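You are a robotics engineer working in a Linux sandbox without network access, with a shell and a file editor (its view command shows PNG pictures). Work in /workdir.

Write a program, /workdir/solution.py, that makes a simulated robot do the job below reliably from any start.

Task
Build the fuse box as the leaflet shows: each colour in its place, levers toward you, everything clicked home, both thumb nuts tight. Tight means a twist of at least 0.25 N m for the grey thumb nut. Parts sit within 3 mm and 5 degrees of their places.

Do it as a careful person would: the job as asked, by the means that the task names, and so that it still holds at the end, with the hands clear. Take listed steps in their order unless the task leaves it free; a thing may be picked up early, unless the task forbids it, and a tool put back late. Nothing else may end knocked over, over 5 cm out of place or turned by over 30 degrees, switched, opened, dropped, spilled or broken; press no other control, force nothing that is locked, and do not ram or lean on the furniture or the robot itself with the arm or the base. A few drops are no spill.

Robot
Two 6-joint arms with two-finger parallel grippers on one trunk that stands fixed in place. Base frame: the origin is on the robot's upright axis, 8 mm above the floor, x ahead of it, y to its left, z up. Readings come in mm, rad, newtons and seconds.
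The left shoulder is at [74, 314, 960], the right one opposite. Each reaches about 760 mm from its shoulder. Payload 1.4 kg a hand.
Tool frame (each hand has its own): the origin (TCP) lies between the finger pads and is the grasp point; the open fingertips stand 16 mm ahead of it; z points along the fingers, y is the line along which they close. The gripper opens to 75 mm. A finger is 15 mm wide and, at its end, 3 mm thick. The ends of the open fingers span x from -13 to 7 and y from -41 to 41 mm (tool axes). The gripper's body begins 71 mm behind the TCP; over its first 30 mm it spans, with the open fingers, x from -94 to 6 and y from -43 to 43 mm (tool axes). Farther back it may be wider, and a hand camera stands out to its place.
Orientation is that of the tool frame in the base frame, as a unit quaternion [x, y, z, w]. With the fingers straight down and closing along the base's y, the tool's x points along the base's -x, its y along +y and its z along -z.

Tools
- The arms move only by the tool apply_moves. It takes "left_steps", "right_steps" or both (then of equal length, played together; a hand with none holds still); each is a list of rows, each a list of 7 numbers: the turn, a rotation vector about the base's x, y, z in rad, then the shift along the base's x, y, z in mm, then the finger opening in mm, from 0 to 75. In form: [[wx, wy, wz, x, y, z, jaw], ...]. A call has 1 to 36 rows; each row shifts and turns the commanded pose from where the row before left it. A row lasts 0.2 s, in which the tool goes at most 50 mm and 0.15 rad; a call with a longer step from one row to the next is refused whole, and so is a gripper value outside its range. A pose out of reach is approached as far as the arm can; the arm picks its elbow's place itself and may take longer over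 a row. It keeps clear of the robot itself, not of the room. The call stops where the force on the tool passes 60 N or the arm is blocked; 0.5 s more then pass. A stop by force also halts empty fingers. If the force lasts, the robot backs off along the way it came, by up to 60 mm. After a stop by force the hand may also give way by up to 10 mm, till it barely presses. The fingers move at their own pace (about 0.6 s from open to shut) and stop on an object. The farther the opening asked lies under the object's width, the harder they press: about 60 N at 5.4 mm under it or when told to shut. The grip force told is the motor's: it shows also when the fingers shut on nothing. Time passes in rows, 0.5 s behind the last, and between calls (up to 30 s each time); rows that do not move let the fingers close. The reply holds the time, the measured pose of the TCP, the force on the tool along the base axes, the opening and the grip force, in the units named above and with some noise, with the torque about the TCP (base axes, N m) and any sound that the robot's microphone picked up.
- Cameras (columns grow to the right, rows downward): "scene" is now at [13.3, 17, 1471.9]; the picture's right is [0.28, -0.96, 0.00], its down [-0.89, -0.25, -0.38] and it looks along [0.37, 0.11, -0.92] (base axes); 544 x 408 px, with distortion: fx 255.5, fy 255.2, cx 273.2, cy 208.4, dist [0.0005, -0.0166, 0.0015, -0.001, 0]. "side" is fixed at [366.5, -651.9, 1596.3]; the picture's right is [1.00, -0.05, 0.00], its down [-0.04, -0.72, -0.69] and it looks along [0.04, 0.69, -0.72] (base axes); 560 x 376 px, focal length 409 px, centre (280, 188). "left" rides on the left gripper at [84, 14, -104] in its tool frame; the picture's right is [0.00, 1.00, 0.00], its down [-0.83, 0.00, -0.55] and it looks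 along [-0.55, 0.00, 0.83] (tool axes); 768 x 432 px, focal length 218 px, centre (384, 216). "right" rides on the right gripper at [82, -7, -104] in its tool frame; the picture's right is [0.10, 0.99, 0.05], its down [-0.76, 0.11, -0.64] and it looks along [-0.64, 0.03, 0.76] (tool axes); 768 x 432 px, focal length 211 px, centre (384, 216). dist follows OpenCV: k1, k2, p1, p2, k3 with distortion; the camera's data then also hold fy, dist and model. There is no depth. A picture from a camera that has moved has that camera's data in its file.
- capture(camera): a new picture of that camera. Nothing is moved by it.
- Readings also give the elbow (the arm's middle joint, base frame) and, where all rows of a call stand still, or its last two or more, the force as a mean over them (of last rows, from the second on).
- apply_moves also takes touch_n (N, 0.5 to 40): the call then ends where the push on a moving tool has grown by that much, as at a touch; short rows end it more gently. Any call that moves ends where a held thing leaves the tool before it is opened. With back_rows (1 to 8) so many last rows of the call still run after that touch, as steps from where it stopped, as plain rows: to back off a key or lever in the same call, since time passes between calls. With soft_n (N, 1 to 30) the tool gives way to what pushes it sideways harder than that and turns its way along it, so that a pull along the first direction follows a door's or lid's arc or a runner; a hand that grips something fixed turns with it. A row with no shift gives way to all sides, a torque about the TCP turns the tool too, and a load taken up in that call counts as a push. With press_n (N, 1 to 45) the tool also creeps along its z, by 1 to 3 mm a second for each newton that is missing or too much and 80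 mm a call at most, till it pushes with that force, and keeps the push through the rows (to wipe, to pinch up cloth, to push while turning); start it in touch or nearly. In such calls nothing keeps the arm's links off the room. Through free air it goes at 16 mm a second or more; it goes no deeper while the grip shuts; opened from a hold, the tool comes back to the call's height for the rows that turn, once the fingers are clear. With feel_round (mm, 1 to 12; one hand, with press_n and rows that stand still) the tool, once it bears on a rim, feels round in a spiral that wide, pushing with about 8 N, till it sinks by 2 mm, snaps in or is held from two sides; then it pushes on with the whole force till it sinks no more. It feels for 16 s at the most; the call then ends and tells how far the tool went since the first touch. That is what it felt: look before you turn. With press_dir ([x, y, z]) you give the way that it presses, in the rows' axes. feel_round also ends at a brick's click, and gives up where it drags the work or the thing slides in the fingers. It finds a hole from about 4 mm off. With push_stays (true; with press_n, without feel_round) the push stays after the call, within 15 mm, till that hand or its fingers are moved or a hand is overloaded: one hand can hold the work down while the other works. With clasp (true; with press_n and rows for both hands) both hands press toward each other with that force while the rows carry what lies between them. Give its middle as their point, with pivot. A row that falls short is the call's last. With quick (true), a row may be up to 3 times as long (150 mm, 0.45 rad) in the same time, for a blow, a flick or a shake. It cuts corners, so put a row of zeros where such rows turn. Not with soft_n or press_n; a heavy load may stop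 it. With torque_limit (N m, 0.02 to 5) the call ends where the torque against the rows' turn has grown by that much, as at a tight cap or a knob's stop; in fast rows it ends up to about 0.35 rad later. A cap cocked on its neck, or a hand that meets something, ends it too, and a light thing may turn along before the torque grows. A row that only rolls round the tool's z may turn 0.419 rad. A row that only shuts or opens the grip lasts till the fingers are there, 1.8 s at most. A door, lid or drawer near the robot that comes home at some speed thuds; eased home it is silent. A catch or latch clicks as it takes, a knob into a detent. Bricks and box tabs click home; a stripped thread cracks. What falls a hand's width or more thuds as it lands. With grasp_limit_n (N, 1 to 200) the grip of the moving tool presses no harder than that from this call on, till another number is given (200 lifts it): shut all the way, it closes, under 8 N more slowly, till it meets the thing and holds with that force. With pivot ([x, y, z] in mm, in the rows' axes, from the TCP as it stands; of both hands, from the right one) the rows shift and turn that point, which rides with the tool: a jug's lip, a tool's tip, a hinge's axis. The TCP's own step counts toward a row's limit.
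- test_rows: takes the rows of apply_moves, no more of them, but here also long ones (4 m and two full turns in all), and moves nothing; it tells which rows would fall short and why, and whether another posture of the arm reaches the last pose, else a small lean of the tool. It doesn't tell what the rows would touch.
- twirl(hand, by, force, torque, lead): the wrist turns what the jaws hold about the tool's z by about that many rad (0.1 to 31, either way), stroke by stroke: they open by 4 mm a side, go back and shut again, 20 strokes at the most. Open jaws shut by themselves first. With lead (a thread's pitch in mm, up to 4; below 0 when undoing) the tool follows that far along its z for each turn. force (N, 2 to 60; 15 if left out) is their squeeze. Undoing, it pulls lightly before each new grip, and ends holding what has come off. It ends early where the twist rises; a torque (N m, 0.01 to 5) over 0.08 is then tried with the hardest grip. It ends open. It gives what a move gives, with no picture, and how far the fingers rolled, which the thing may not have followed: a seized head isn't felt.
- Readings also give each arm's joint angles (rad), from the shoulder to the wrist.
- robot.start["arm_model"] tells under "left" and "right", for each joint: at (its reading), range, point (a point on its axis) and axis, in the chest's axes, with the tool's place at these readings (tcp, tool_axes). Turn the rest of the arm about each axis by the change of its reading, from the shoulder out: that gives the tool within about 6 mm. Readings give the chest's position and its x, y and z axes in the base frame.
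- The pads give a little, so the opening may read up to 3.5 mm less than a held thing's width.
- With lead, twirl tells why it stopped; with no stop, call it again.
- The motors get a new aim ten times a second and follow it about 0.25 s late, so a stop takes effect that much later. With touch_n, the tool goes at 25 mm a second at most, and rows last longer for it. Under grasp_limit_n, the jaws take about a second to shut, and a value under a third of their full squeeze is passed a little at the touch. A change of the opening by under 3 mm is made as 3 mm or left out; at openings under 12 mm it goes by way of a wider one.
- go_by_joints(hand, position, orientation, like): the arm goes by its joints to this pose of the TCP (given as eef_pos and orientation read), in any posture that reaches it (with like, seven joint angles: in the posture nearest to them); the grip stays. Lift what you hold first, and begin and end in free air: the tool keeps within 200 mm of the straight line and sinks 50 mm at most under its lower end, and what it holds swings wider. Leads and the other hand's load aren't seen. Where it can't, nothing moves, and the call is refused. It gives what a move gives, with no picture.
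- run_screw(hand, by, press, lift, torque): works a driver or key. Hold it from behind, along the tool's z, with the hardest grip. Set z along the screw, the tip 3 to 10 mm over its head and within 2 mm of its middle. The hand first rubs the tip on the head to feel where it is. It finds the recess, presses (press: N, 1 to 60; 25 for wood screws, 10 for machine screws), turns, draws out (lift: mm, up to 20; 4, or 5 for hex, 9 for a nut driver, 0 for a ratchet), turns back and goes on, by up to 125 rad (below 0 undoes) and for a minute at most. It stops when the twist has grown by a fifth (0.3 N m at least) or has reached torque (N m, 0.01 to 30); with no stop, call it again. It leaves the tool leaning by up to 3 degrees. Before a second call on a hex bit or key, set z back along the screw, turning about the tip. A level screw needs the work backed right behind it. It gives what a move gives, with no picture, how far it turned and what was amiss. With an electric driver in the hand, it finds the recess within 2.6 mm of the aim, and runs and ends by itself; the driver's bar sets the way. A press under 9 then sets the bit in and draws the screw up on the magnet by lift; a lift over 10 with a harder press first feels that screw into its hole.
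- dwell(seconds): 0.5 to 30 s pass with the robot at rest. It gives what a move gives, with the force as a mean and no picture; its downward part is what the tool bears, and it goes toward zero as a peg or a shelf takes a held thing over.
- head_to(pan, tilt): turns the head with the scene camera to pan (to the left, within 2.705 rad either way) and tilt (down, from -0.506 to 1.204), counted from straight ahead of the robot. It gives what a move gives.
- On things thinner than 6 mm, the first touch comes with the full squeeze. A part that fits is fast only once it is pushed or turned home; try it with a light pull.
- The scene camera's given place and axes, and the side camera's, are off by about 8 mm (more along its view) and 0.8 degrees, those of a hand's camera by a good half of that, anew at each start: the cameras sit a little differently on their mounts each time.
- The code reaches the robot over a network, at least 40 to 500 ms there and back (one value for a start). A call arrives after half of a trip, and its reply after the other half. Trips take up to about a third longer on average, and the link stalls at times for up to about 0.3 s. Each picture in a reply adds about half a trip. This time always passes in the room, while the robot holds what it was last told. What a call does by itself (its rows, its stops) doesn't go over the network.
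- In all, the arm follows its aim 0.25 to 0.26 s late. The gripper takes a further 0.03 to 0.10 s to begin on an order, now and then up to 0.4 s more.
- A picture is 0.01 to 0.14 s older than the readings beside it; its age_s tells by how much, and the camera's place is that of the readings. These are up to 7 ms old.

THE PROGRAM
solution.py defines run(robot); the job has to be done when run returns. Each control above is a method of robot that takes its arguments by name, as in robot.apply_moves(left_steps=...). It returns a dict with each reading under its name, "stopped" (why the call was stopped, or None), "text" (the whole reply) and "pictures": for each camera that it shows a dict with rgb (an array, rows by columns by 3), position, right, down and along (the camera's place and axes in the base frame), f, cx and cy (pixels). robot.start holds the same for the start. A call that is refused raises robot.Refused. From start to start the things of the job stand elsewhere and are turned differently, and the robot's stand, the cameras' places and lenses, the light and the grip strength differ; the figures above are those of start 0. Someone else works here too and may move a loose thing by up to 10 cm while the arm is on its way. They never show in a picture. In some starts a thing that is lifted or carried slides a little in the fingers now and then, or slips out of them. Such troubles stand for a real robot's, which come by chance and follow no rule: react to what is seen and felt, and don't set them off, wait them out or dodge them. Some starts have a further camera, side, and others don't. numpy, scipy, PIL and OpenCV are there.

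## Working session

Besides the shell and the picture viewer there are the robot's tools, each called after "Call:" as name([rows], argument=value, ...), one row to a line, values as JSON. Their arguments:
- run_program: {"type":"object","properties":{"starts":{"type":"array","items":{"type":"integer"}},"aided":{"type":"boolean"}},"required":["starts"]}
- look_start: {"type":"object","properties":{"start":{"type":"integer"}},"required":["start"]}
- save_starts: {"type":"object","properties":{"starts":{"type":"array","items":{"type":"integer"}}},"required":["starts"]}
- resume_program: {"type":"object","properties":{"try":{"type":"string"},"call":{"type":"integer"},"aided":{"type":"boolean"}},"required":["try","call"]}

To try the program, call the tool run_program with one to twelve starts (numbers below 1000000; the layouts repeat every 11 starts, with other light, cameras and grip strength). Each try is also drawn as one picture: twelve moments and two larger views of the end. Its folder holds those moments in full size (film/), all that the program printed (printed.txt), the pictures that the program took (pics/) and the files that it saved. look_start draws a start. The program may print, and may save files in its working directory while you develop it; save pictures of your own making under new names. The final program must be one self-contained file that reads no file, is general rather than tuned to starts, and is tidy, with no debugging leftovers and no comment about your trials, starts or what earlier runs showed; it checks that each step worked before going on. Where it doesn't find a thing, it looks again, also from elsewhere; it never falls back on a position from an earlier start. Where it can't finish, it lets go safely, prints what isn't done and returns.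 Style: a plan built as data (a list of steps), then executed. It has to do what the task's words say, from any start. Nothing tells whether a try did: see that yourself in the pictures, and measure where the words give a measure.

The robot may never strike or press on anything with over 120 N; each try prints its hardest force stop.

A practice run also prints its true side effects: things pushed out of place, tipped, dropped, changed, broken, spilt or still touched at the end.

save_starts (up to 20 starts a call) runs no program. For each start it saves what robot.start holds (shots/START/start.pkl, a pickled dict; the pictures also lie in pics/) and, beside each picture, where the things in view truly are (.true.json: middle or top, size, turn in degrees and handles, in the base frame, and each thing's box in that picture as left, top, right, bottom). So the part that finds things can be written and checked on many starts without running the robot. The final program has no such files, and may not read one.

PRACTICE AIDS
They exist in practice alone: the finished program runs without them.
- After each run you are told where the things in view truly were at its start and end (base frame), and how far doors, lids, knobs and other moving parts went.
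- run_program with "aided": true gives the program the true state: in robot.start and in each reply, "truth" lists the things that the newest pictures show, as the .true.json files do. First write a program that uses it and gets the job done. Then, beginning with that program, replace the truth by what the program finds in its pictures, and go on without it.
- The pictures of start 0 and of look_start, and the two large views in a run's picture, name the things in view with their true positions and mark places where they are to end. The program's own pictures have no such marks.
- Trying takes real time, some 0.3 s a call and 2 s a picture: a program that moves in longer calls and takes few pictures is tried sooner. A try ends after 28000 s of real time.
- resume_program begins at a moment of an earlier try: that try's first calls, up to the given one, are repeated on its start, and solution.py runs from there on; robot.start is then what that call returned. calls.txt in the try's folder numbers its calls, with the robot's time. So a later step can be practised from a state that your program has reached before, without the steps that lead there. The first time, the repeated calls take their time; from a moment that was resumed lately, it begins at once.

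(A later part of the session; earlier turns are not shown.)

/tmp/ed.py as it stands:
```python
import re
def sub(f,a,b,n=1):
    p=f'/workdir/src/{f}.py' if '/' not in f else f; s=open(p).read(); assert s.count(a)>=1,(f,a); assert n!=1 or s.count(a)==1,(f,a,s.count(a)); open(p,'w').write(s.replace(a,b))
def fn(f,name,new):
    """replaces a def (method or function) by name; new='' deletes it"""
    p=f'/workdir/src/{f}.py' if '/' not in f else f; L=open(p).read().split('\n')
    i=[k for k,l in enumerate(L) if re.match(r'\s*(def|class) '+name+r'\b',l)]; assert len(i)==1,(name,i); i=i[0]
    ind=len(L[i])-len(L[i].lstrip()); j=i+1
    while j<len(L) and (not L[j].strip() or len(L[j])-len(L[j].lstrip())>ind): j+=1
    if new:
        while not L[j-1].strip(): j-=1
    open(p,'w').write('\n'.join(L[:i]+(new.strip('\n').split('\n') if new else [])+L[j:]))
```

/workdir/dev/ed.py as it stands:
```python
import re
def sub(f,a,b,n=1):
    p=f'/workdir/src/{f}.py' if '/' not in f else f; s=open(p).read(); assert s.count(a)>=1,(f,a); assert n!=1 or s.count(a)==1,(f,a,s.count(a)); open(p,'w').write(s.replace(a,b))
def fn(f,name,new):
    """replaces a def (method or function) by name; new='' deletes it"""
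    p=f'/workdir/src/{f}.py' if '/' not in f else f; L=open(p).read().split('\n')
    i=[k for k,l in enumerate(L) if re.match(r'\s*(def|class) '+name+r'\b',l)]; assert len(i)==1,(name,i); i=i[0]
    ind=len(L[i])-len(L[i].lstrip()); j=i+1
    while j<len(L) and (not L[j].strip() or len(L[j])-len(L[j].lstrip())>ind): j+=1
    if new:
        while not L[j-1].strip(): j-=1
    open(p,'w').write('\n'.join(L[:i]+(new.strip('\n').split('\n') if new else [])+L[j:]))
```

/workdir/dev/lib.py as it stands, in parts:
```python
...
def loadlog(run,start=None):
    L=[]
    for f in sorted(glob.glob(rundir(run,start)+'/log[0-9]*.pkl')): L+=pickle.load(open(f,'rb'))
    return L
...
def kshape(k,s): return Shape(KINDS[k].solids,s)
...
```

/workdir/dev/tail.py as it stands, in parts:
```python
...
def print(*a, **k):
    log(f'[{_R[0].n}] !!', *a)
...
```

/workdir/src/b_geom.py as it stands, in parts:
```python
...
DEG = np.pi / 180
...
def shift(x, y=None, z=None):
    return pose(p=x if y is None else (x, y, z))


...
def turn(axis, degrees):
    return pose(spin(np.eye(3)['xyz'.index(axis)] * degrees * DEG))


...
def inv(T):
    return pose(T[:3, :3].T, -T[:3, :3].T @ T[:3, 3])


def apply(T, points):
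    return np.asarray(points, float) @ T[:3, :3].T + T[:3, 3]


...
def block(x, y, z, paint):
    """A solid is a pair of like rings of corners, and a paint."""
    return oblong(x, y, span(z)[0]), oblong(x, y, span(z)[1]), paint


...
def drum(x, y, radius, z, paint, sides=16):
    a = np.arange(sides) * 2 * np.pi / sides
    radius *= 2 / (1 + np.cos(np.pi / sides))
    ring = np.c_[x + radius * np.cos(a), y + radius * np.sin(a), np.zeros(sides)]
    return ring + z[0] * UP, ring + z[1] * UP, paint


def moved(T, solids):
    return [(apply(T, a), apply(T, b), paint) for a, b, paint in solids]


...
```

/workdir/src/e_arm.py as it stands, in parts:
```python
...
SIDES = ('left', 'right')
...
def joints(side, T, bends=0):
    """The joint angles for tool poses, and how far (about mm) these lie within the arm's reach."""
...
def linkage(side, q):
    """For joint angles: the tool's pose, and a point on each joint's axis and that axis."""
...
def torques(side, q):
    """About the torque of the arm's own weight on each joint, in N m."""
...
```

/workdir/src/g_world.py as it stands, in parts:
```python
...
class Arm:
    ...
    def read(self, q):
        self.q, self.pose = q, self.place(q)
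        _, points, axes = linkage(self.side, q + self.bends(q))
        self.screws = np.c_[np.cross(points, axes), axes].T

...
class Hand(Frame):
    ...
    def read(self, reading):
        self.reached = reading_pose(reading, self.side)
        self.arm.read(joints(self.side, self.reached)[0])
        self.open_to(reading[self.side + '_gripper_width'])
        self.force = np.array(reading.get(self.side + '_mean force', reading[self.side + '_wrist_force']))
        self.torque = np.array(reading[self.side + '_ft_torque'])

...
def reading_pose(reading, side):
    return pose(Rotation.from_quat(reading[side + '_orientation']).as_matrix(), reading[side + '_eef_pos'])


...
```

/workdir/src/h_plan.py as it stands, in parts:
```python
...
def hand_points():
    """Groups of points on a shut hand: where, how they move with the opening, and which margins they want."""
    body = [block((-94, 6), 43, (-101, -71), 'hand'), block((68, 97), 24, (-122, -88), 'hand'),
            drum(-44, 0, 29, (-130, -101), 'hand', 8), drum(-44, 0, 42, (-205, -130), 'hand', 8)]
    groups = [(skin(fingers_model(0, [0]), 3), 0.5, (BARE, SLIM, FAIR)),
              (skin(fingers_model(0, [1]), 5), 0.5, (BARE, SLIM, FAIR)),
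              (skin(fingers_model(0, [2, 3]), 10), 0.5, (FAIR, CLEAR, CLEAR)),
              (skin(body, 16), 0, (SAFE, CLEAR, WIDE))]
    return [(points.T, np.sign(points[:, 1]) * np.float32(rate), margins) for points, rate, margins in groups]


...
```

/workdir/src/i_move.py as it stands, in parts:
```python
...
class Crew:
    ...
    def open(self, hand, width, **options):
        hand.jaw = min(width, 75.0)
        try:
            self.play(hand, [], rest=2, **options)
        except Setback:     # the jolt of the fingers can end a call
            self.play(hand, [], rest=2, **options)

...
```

View /workdir/v/a.png

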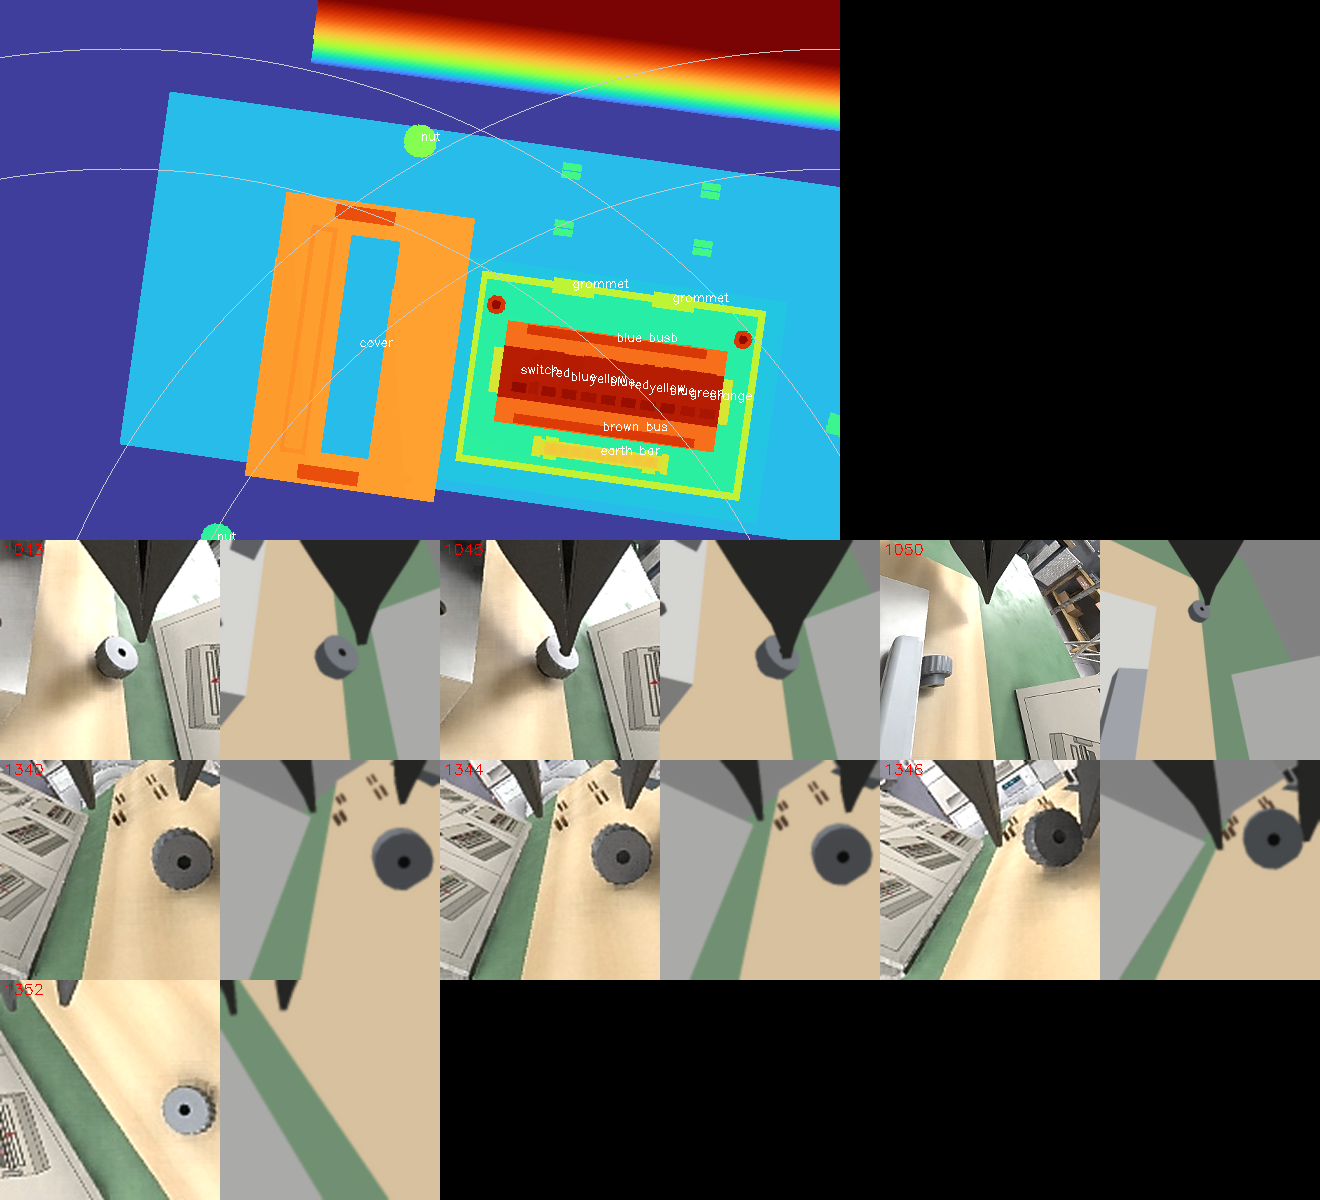

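```bash
cd /workdir && cat > /tmp/t.py <<'EOF'
for run,st in [(19,25),(26,36),(28,58),(28,60),(26,38),(28,55),(28,59),(28,56),(28,62),(28,65)]:
    L=loadlog(run,st); A=[];B=[]
    tr={}
    for e in L:
        if e['n']>41: break
        for t in e['r'].get('truth',[]):
            if 'breaker' in t['name'] or 'cover' in t['name'] or 'grommet' in t['name'] or 'contactor' in t['name']: tr[tuple(t['centre'])]=t['name']
    o=f'{run} {st}:'
    for n in (44,400,900):
        e=cap(L,n); e0=cap(L,44); M=e['things'][0][1]@inv(e0['things'][0][1])
        P=np.array([apply(M@T,kshape(k,e['scale']).middle) for k,T,*_ in e0['things'][2:]])[:,:2]; Q=np.array(list(tr))[:,:2]
        best=None
        for dx in range(-30,31,15):
          for dy in range(-45,46,15):
            R=np.eye(2); t=np.array([dx,dy],float); s=1
            for it in range(8):
                X=P@R.T*s+t; D=cdist(Q,X); j=D.argmin(1); ok=D.min(1)<max(np.median(D.min(1))*2,4)
                a,b=P[j[ok]],Q[ok]; ca,cb=a.mean(0),b.mean(0); z=((a-ca)@[1,-1j]*((b-cb)@[1,1j])).sum()/((a-ca)**2).sum(); an=np.angle(z); s=abs(z) if it>4 else 1; R=np.array([[np.cos(an),-np.sin(an)],[np.sin(an),np.cos(an)]]); t=cb-s*R@ca
            c=np.minimum(D.min(1),8).mean()
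            if best is None or c<best[0]: best=(c,an,s,s*R@[480,0]+t-[480,0])
        o+='  res %.1f yaw %.1f s %.3f d %s'%(best[0],np.degrees(best[1]),best[2],best[3].round())
    print(o)
EOF
./q "exec(open('/tmp/t.py').read())"
```

```text
19 25:  res 1.2 yaw -2.9 s 1.002 d [  7. -20.]  res 1.2 yaw -2.9 s 1.002 d [  6. -20.]  res 1.2 yaw -2.9 s 1.002 d [  5. -18.]
26 36:  res 0.9 yaw -2.5 s 0.998 d [  4. -19.]  res 0.9 yaw -2.8 s 0.998 d [  5. -20.]  res 0.9 yaw -2.8 s 0.998 d [  5. -22.]
28 58:  res 0.6 yaw -3.1 s 0.998 d [  7. -24.]  res 0.6 yaw -3.1 s 0.998 d [  6. -24.]  res 0.6 yaw -3.2 s 0.998 d [  6. -25.]
28 60:  res 0.8 yaw -2.1 s 0.998 d [ -1. -15.]  res 0.8 yaw -2.1 s 0.998 d [ -2. -15.]  res 0.8 yaw -2.0 s 0.998 d [ -2. -15.]
26 38:  res 0.7 yaw -1.7 s 0.999 d [ -2. -11.]  res 0.7 yaw -1.9 s 0.999 d [ -2. -13.]  res 0.7 yaw -1.9 s 0.999 d [ -2. -14.]
28 55:  res 0.6 yaw -0.8 s 1.002 d [-18.  -3.]  res 0.6 yaw -0.9 s 1.002 d [-18.  -5.]  res 0.6 yaw -0.9 s 1.002 d [-18.  -5.]
28 59:  res 1.3 yaw 1.6 s 1.002 d [ 6. 11.]  res 1.3 yaw 1.6 s 1.002 d [ 6. 13.]  res 1.3 yaw 1.7 s 1.002 d [ 4. 12.]
28 56:  res 1.2 yaw 1.0 s 1.001 d [0. 9.]  res 1.2 yaw 0.7 s 1.001 d [-2.  7.]  res 1.2 yaw 0.8 s 1.001 d [-1.  6.]
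28 62:  res 1.5 yaw -1.5 s 1.009 d [ -2. -10.]  res 1.5 yaw -1.6 s 1.009 d [ -2. -12.]  res 1.5 yaw -1.7 s 1.009 d [ -2. -12.]
28 65:  res 0.8 yaw 0.4 s 1.006 d [9. 5.]  res 0.8 yaw 0.4 s 1.006 d [10.  4.]  res 0.8 yaw 0.5 s 1.006 d [9. 4.]
```

```bash
cd /workdir && ./q "
for run,st in [(26,36),(28,58),(26,38),(28,60),(25,33),(28,55),(25,37),(28,59),(26,34),(28,56),(28,62),(25,43),(28,65)]:
    F=load_state(open(sorted(glob.glob(rundir(run,st)+'/ck*'))[-1],'rb').read())
    print(st%11,st,*[str(np.degrees(h.arm.errors[:6]).round(1).tolist())+' '+str(h.arm.errors[12:].round()) for h in F.hands])
"; ls shots | head -30 | tr '\n' ' '
```

```text
3 36 [3.4, 0.1, 0.2, 4.9, 0.8, 1.8] [0.] [2.6, -0.8, -0.1, -2.4, -0.4, 1.5] [0.]
3 58 [3.6, -0.1, 1.2, 4.5, 0.8, 1.9] [16.] [2.8, -1.1, -0.0, -2.5, -0.6, 1.3] [-0.]
5 38 [1.9, 0.7, -1.4, 1.2, 0.4, 1.3] [0.] [1.9, -0.5, -0.1, -4.0, -0.1, -2.4] [0.]
5 60 [2.1, 0.8, -0.4, 1.4, 0.3, 1.3] [-0.] [2.0, -0.8, -0.2, -3.3, -0.2, -2.7] [0.]
0 33 [0.4, -0.4, 0.2, -4.0, -0.4, -1.0] [0.] [1.1, -0.5, -0.4, -5.3, 0.8, -3.5] [0.]
0 55 [0.4, -0.7, 0.0, -3.8, -0.3, -0.8] [0.] [1.2, -0.3, -0.7, -5.1, 0.9, -3.5] [-8.]
4 37 [-1.9, -0.9, -0.2, -1.4, -1.4, -4.4] [0.] [-1.1, -0.4, -0.2, 2.3, 1.8, -0.1] [0.]
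4 59 [-2.1, -0.6, -0.1, -1.7, -1.2, -4.3] [1.] [-1.1, -0.4, 0.3, 1.8, 1.8, -0.2] [3.]
1 34 [-0.9, -1.0, 0.7, -1.9, 1.4, 0.4] [0.] [-1.1, 0.3, -0.2, 1.2, 0.3, -3.2] [0.]
1 56 [-0.5, -0.9, 0.7, -1.8, 1.4, -0.0] [2.] [-1.0, 0.2, -0.0, 1.4, 0.0, -3.4] [-4.]
7 62 [2.4, -0.7, 0.0, 0.8, 1.9, 3.1] [2.] [1.6, -0.5, -0.0, -3.2, -0.4, -0.9] [3.]
10 43 [0.4, -0.9, 0.2, 1.2, 1.4, 0.6] [0.] [-1.5, -0.8, 1.1, 1.7, -3.2, -1.8] [0.]
10 65 [0.2, -0.5, -0.1, 1.1, 1.3, 0.2] [2.] [-1.6, -0.7, 1.3, 1.6, -3.0, -1.9] [4.]
0 1 10 1001 11 12 14 16 19 2 22 23 25 27 3 30 33 34 4 44 5 5000 6 7 77777 8 9 
```

```bash
cd /workdir && ./q "
for d in sorted(glob.glob('runs/028_start*/ck*survey*')):
    F=load_state(open(d,'rb').read()); print(d[9:16],*[str(h.mount[:3,3].round().tolist())+str(h.mount[:3,2].round(2).tolist()) for h in F.hands])
L=loadlog(28,58); C=[]
for e in L:
    if 'things' in e:
        s=e['kw']['camera']; o=SIDES[s=='left']; T=e['hands'][o][0]; p=apply(T,[84,0,-104]); c=apply(inv(e['cam']),p); d=unit(apply(inv(T),e['cam'][:3,3])-[84,0,-104])
        if c[2]>0 and abs(c[0]/c[2])<1.5 and abs(c[1]/c[2])<.8: C.append((round(np.linalg.norm(c)),e['n'],d.round(1).tolist(),p,T))
C.sort(key=lambda c:c[0]/(.3+abs(c[2][1]))); print([c[:3] for c in C[:24:3]])
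ims=[]
for c in C[:24:3]:
    e=cap(L,c[1]); v=eview(e); u=v.project(c[3]).astype(int); k=int(55*v.f/apply(inv(v.pose),c[3])[2]); u=np.clip(u,k,v.size-k); lo=u-k
    im=cv2.resize(np.clip(v.rgb[lo[1]:lo[1]+2*k,lo[0]:lo[0]+2*k]**.7*5.2,0,255).astype(np.uint8),(330,330),interpolation=cv2.INTER_CUBIC)
    P=np.array(list(itertools.product((68,97),(-24,24),(-122,-88))),float); Q=((v.project(apply(c[4],P))-lo)*165/k).astype(int)
    for i in range(8):
        for b in (1,2,4): cv2.line(im,tuple(map(int,Q[i])),tuple(map(int,Q[i^b])),(255,0,255),1)
    ims.append(np.ascontiguousarray(im[::-1,::-1]))
sheet(ims,4,'a')
"
```

```text
start55 [84.0, 9.0, -106.0][-0.62, 0.0, 0.78] [88.0, -6.0, -107.0][-0.59, 0.02, 0.81]
start56 [78.0, 1.0, -105.0][-0.68, -0.01, 0.74] [83.0, -12.0, -106.0][-0.59, 0.13, 0.8]
start58 [83.0, 10.0, -102.0][-0.65, -0.07, 0.76] [78.0, -13.0, -106.0][-0.54, 0.1, 0.84]
start59 [80.0, 6.0, -104.0][-0.59, -0.12, 0.8] [89.0, -4.0, -107.0][-0.64, 0.13, 0.76]
start60 [86.0, 11.0, -104.0][-0.54, -0.05, 0.84] [82.0, -6.0, -104.0][-0.59, 0.02, 0.81]
start62 [82.0, 4.0, -107.0][-0.57, -0.03, 0.82] [80.0, -9.0, -104.0][-0.55, 0.08, 0.83]
start65 [83.0, 1.0, -105.0][-0.57, -0.09, 0.82] [86.0, -3.0, -104.0][-0.63, 0.06, 0.78]
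[(120, 145, [0.5, -0.8, 0.3]), (212, 64, [-0.3, -1.0, -0.0]), (213, 1071, [-0.2, -1.0, -0.0]), (282, 1127, [-0.3, 1.0, 0.0]), (222, 1061, [0.4, 0.7, 0.6]), (251, 1249, [-0.7, -0.7, -0.2]), (247, 348, [-0.8, 0.6, 0.2]), (253, 421, [-0.8, 0.6, 0.2])]
```

View /workdir/v/a.png

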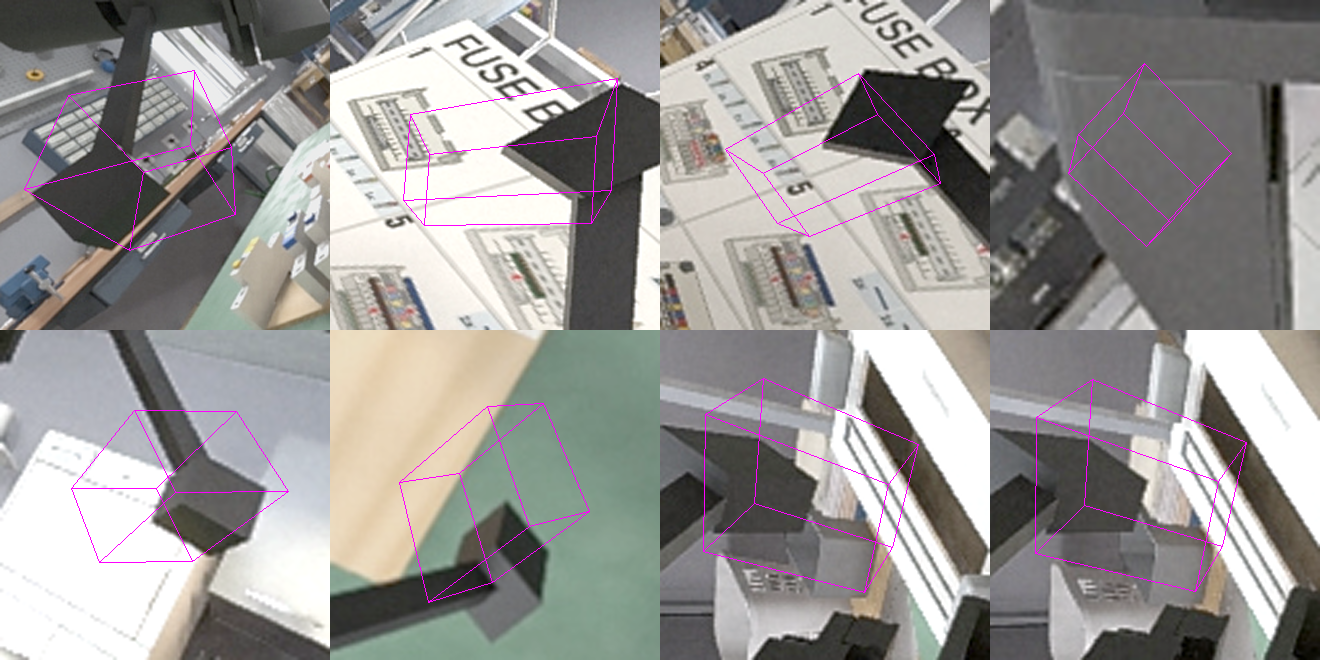

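```bash
cd /workdir && ./q "
L=loadlog(28,58); F=ck(28,58,201)
ims=[]
for n in (145,147,64,1071,1061,1249,348,1240):
    e=cap(L,n); v=eview(e); o=SIDES[e['kw']['camera']=='left']; T=e['hands'][o][0]@F.world.hands[o].mount; p=apply(T,[0,0,-10])
    u=v.project(p).astype(int); k=min(int(45*v.f/apply(inv(v.pose),p)[2]),200); u=np.clip(u,k,v.size-k); lo=u-k
    if k<5: continue
    im=cv2.resize(np.clip(v.rgb[lo[1]:lo[1]+2*k,lo[0]:lo[0]+2*k]**.7*5.2,0,255).astype(np.uint8),(300,300),interpolation=cv2.INTER_CUBIC)
    P=np.array(list(itertools.product((-11,11),(-11,11),(-24,-2))),float); Q=((v.project(apply(T,P))-lo)*150/k).astype(int)
    for i in range(8):
        for b in (1,2,4): cv2.line(im,tuple(map(int,Q[i])),tuple(map(int,Q[i^b])),(255,0,255),1)
    ims.append(np.ascontiguousarray(im[::-1,::-1]))
sheet(ims,4,'a')
"
```

```text
(no output)
```

View /workdir/v/a.png

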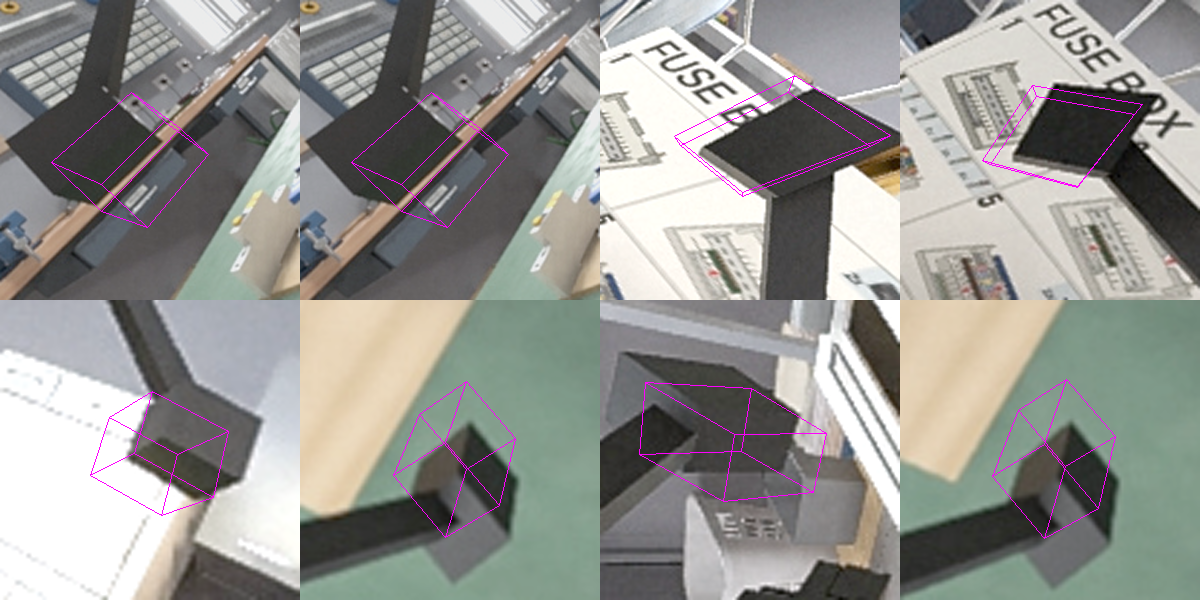

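```bash
cd /workdir && cat > /tmp/reg.py <<'EOF'
from scipy.optimize import least_squares
for run,st in [(28,58),(28,55),(28,65),(28,60)]:
    L=loadlog(run,st); last=None; D={s:[] for s in SIDES}; B0=cap(L,900)['things'][0][1]
    for e in L:
        if 'left_eef_pos' in e['r']: last=e['r']
        if 'things' in e and e['n']>41 and e['things'][0][3]>.3 and e['things'][1][3]>.3 and e['things'][1][2]>150:
            s=e['kw']['camera']; q=joints(s,reading_pose(last,s))[0]
            if abs(last[s+'_wrist_force'][2])<4 and (not D[s] or abs(q-D[s][-1][0]).max()>.1): D[s].append((q,B0@inv(e['things'][0][1])@e['hands'][s][0],torques(s,q)))
    for s in SIDES:
        Q,T,TQ=map(np.array,zip(*D[s])); stv=np.exp(-(2*np.maximum(Q[:,2],.5)-1)**2)
        def res(x,mode):
            M=linkage(s,Q+DEG*(x[:6]+x[6:12]*TQ))[0]; M[:,:3,3]+=x[12:15]*(mode&1); M[:,0,3]-=x[15]*stv*(mode>>1&1)
            return np.c_[T[:,:3,3]-M[:,:3,3],Rotation.from_matrix(T[:,:3,:3]@M[:,:3,:3].transpose(0,2,1)).as_rotvec()/DEG*3]
        for mode in (2,3,1):
            x=least_squares(lambda x:np.r_[res(x,mode).ravel(),x*.02],np.zeros(16),loss='soft_l1').x; r=res(x,mode)
            print(st,s[0],len(Q),'mode',mode,'rms',np.sqrt((r**2).mean(0)).round(1),'max',abs(r[:,:3]).max().round(1),'off',x[:6].round(1).tolist(),'root',x[12:].round(1).tolist())
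EOF
./q "exec(open('/tmp/reg.py').read())"
```

```text
58 l 40 mode 2 rms [1.5 1.  1.2 0.8 0.8 0.5] max 4.3 off [3.6, 0.1, 1.5, 4.6, 0.8, 2.1] root [0.0, 0.0, 0.0, 16.3]
58 l 40 mode 3 rms [1.4 0.9 1.2 0.8 0.8 0.5] max 4.1 off [3.5, -0.9, 2.0, 4.9, 0.8, 2.0] root [1.7, -0.0, -3.2, 17.5]
58 l 40 mode 1 rms [2.8 0.9 1.2 0.8 0.9 0.5] max 11.7 off [3.5, -1.4, 1.5, 5.5, 0.8, 1.9] root [0.8, 0.7, -5.9, 0.0]
58 r 50 mode 2 rms [0.8 1.1 0.8 0.7 0.5 0.4] max 2.7 off [2.8, -1.3, 0.2, -2.5, -0.6, 1.3] root [0.0, 0.0, 0.0, -0.2]
58 r 50 mode 3 rms [0.8 1.1 0.7 0.7 0.5 0.4] max 2.9 off [2.8, -1.2, 0.6, -3.1, -0.7, 1.3] root [1.4, 0.3, 2.1, 1.3]
58 r 50 mode 1 rms [0.8 1.1 0.7 0.6 0.5 0.4] max 2.8 off [2.8, -1.2, 0.5, -2.9, -0.7, 1.3] root [0.9, 0.2, 1.8, 0.0]
55 l 58 mode 2 rms [0.8 1.1 0.8 0.5 0.5 0.4] max 3.8 off [0.5, -0.8, 0.1, -3.8, -0.4, -0.8] root [0.0, 0.0, 0.0, 0.5]
55 l 58 mode 3 rms [0.8 1.  0.8 0.5 0.4 0.4] max 3.7 off [0.4, -1.2, 0.3, -3.7, -0.4, -0.9] root [1.0, 0.6, -1.3, 0.8]
55 l 58 mode 1 rms [0.7 1.  0.8 0.5 0.5 0.4] max 3.5 off [0.4, -1.2, 0.3, -3.7, -0.4, -0.9] root [0.8, 0.6, -1.4, 0.0]
55 r 26 mode 2 rms [1.3 1.5 0.9 0.6 0.4 0.7] max 4.1 off [1.3, -0.1, -1.0, -4.9, 1.0, -3.5] root [0.0, 0.0, 0.0, -10.0]
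55 r 26 mode 3 rms [1.3 1.4 0.8 0.6 0.4 0.7] max 3.8 off [1.4, -0.0, -0.4, -5.5, 1.0, -3.4] root [1.8, 0.8, 2.2, -8.3]
55 r 26 mode 1 rms [1.5 1.4 0.8 0.6 0.5 0.7] max 3.6 off [1.3, -0.1, 0.0, -5.8, 1.0, -3.5] root [2.5, 1.6, 3.0, 0.0]
65 l 42 mode 2 rms [0.7 0.8 0.7 0.5 0.5 0.5] max 2.0 off [0.1, -0.4, -0.2, 1.3, 1.3, 0.3] root [0.0, 0.0, 0.0, 1.1]
65 l 42 mode 3 rms [0.6 0.7 0.7 0.5 0.5 0.5] max 2.0 off [-0.0, -0.7, 0.1, 1.4, 1.3, 0.1] root [1.1, 1.0, -0.9, 1.1]
65 l 42 mode 1 rms [0.6 0.7 0.7 0.5 0.5 0.5] max 2.3 off [-0.1, -0.6, -0.2, 1.5, 1.3, 0.1] root [0.5, 1.3, -1.2, 0.0]
65 r 27 mode 2 rms [0.9 1.1 1.2 0.9 0.7 0.8] max 3.2 off [-1.7, -1.0, 1.1, 1.6, -3.1, -1.9] root [0.0, 0.0, 0.0, 3.3]
65 r 27 mode 3 rms [0.6 0.8 1.2 1.  0.7 0.7] max 2.5 off [-1.4, -2.3, 1.5, 2.0, -3.0, -1.7] root [2.3, -1.8, -3.9, 2.9]
65 r 27 mode 1 rms [0.7 0.8 1.2 1.  0.7 0.7] max 2.6 off [-1.4, -2.6, 1.5, 2.2, -3.0, -1.7] root [2.0, -1.9, -4.9, 0.0]
60 l 37 mode 2 rms [0.6 0.8 0.9 0.7 0.8 0.5] max 3.9 off [2.1, 0.9, -0.6, 1.4, 0.4, 1.2] root [0.0, 0.0, 0.0, 1.3]
60 l 37 mode 3 rms [0.5 0.8 0.9 0.7 0.7 0.5] max 3.8 off [2.1, 0.1, -0.3, 1.8, 0.4, 1.2] root [1.0, -0.3, -2.8, 1.6]
60 l 37 mode 1 rms [0.5 0.8 0.9 0.7 0.7 0.6] max 3.7 off [2.1, 0.1, -0.4, 1.8, 0.4, 1.2] root [0.7, -0.1, -2.8, 0.0]
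60 r 44 mode 2 rms [0.4 0.7 0.5 0.6 0.5 0.4] max 1.6 off [2.1, -0.7, -0.2, -3.2, -0.1, -2.7] root [0.0, 0.0, 0.0, -0.1]
60 r 44 mode 3 rms [0.4 0.6 0.5 0.5 0.5 0.3] max 1.6 off [2.1, -0.7, 0.0, -3.4, -0.1, -2.7] root [0.7, 0.2, 0.7, 0.9]
60 r 44 mode 1 rms [0.4 0.6 0.5 0.5 0.5 0.3] max 1.6 off [2.1, -0.7, -0.0, -3.4, -0.1, -2.7] root [0.6, 0.2, 0.6, 0.0]
```

```bash
cd /workdir && cat > /tmp/e.py <<'EOF'
exec(open('dev/ed.py').read())
sub('h_plan','''    body = [block((-94, 6), 43, (-101, -71), 'hand'), block((68, 97), 24, (-122, -88), 'hand'),
            drum(-44, 0, 29, (-130, -101), 'hand', 8), drum(-44, 0, 42, (-205, -130), 'hand', 8)]
''','''    body = [block((-94, 6), 43, (-101, -71), 'hand'), block((0, 85), 15, (-121, -110), 'hand'),
            *moved(shift(85, 0, -105) @ turn('y', -36), [block(11, 23, (-24, -2), 'hand')]),
            drum(-44, 0, 29, (-130, -101), 'hand', 8), drum(-44, 0, 42, (-205, -130), 'hand', 8)]
''')
EOF
python3 /tmp/e.py; ./q "
F=ck(28,58,201); F.hands[0].arm.errors[12]=16; slacks(F,[p for p in F.world.parts if p.kind=='switch'][0]); plan_for(F,'switch')
F=ck(28,58,965); slacks(F,[p for p in F.world.parts if p.kind=='nut'][1]); plan_for(F,'nut')
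F=ck(28,60,1039); slacks(F,[p for p in F.world.parts if p.kind=='nut'][0]); plan_for(F,'nut')
"; grep -v -e '\] !! nut \[' -e '\] !! final' runs/028_start62/trace.txt | cut -c1-130 | tail -32; ls runs/028_start62 | grep ck1 | tr '\n' ' '
```

```text
switch [718. 304. 759.] dist [658, 893]
   2.6 left 53 [17.0, 0.0, 58.0] 0.7 2.1 [-0.06, 1.36, 0.62, 0.14, 1.51, -0.07]
   -54.4 right 53 [15.0, 39.0, 21.0] 2.2 3.6 [0.56, 1.56, 0.23, 0.8, 0.84, -0.81]
[-401.  168.   14.] 17.7 switch@[-401.0, 168.0, 14.0] pick c17.7 left at[17.0, 0.0, 58.0] w42 sk0 then lay lean53 q[-0.06, 1.34, 0.66, 0.12, 1.51, -0.07] m3.0 2.1s
nut [720. 142. 750.] dist [679, 795]
   6.8 left 52 [5.0, 0.0, 18.0] 0.7 6.9 [-0.3, 1.34, 0.74, 0.06, 1.5, -0.07]
   6.8 left 52 [-5.0, 0.0, 18.0] 0.7 6.9 [-0.3, 1.34, 0.74, 0.06, 1.5, -0.07]
   3.5 left 52 [5.0, 0.0, 18.0] 0.7 6.9 [-0.25, 1.36, 0.68, 0.1, 1.75, 0.12]
   3.5 left 52 [-5.0, 0.0, 18.0] 0.7 6.9 [-0.25, 1.36, 0.68, 0.1, 1.75, 0.12]
[-267. -190.    1.] 3.1 nut@[-267.0, -190.0, 1.0] pick c3.1 left at[0.0, 0.0, 11.0] w25 sk0 then fit lean24 q[-0.45, 0.4, 2.32, 0.15, 1.18, -1.13] m109.9 0.6s
[-239.  189.    5.] 8.7 nut@[-239.0, 189.0, 5.0] pick c8.7 left at[4.0, 0.0, 11.0] w25 sk0 then fit lean52 q[-0.31, 1.33, 0.77, 0.03, 1.49, -0.07] m9.0 0.3s
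nut [683.  50. 752.] dist [671, 714]
   -4.4 left 36 [7.0, 0.0, 16.0] 4.4 6.8 [-0.41, 1.51, 0.24, 0.73, 1.61, 0.05]
   -4.4 left 36 [-7.0, 0.0, 16.0] 4.4 6.8 [-0.41, 1.51, 0.24, 0.73, 1.61, 0.05]
   -4.9 left 36 [7.0, 0.0, 16.0] 2.2 6.8 [-0.44, 1.51, 0.24, 0.74, 1.44, -0.19]
   -4.9 left 36 [-7.0, 0.0, 16.0] 2.2 6.8 [-0.44, 1.51, 0.24, 0.74, 1.44, -0.19]
[-187.  183.    5.] 31.3 nut@[-187.0, 183.0, 5.0] drag c31.3 left by[-140.0, 0.0, 0.0] at[3.0, 7.0, 16.0] lean38 q[-0.41, 1.23, 0.89, 0.35, 1.36, -1.78] m17.4 7.8s
[-308. -170.   -2.] 3.1 nut@[-308.0, -170.0, -2.0] pick c3.1 left at[0.0, 0.0, 11.0] w25 sk0 then fit lean32 q[-0.12, 0.43, 2.33, 0.24, 2.12, 1.34] m107.7 0.6s
[944] strip pick c2.8 r at[0,0,10] yy z[-0.3,0.0,-1.0] sk0 lean15
[956] strip fit c0.0
   off [0.1,0.8,-0.6] [3.9,-0.1,0.0] sup 0.65 base [0.5,2.3,0.2] [-0.3,0.1,0.3]
[1013] nut pick c2.8 l at[0,0,11] yy z[-0.5,0.0,-0.9] sk0 lean28
[1027] nut fit c0.0
[1048] !! nut: the nut is not home
[1048] nut pick c2.3 l at[0,0,11] yy z[0.0,0.0,-1.0] sk0 lean0
[1050] !! nut: the nut is not where it was
[1050] nut pick c3.7 l at[0,0,11] yy z[0.6,0.0,-0.8] sk0 lean36
[1052] !! nut: the nut is not where it was
[1060] nut pick c5.4 l at[0,0,11] yy z[-0.6,0.0,-0.8] sk0 lean40
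[1073] nut fit c0.0
[1096] !! nut: the nut is not home
[1096] nut pick c3.2 l at[0,0,11] yy z[0.3,0.0,-0.9] sk0 lean20
[1098] !! nut: the nut is not where it was
[1098] !! nut: no way to bring it is found
[1106] !! nut: no way to bring it is found
[1114] !! nut: no way to bring it is found
[1122] nut drag c28.3 l from[-136.0,-21.0,6.0] by[-20.0,-0.0,0.0] at[-3.0,-10.0,-2.0] lean41
[1131] !! nut: no way to bring it is found
## failed nut 1131
[1139] !! nut: no way to bring it is found
[1147] !! nut: no way to bring it is found
[1155] !! nut: no way to bring it is found
[1163] !! nut: no way to bring it is found
[1171] !! nut: no way to bring it is found
[1179] !! nut: no way to bring it is found
[1187] !! nut: no way to bring it is found
[1195] !! nut: no way to bring it is found
[1203] !! nut: no way to bring it is found
## failed nut 1203
## calls 1206 cpu 497
ck1012_pick.bin ck1026_fit.bin ck1047_pick.bin ck1049_pick.bin ck1059_pick.bin ck1072_fit.bin ck1095_pick.bin ck1121_drag.bin 
```

```bash
cd /workdir && ./q "
L=loadlog(28,62); F=ck(28,62,1121); W=F.world
N=[p for p in W.parts if p.kind=='nut']
for p in N:
    if p.rel is not None: print(fmt(inv(W.board.pose)@p.pose),p.centre.round(),flat_pose(W,p) is not None)
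plan_for(F,'nut'); calls(L,1122,1131)
at(L,caps(L,1120,1142),N[0].centre if N[0].rel is not None else N[1].centre,r=70,size=220,cols=6,model=True)
"
```

```text
[-165.9, 55.2, 14.0] [-180.0, -1.9, -1.6] [516. 196. 751.] True
[-136.4, -20.9, 14.0] [169.2, 59.2, 2.8] [442. 162. 751.] True
[-166.   55.    6.] inf None 1.8s
[-136.  -21.    6.] 28.2 nut@[-136.0, -21.0, 6.0] drag c28.2 left by[-20.0, -0.0, 0.0] at[-4.0, -4.0, -0.0] lean41 q[-0.14, 0.54, 2.36, -0.45, 1.83, -1.07] m104.7 1.9s
1122 l 2 [0.0, 0.0, 0.0]  -> [395.8, 135.4, 897.9] F [0, 1, 0] w 0.0 
1123 l 19 [49.0, 26.1, -47.8]  -> [445.7, 162.6, 849.3] F [0, 0, 1] w 0.0 
1124 cap l  base 0.08
1125 l 10 [-0.6, -0.6, -70.4]  -> [445.5, 161.7, 779.7] F [0, -1, 1] w 0.0 
1126 cap l  base 0.12
1127 l 10 [-8.5, 31.2, -18.9]  -> [446.1, 180.9, 775.8] F [-1, -1, 8] w 0.0 
1128 l 7 [7.6, -11.8, 15.6]  -> [445.1, 179.4, 777.6] F [-1, 0, -1] w 0.0 
1129 l 4 [0.4, -0.0, 16.4]  -> [444.7, 180.0, 791.9] F [1, -1, -2] w 0.0 
1130 cap l  base 0.31
1131 l 11 [93.2, 27.9, 92.2]  -> [536.9, 210.3, 883.1] F [-3, 0, 1] w 15.0 
```

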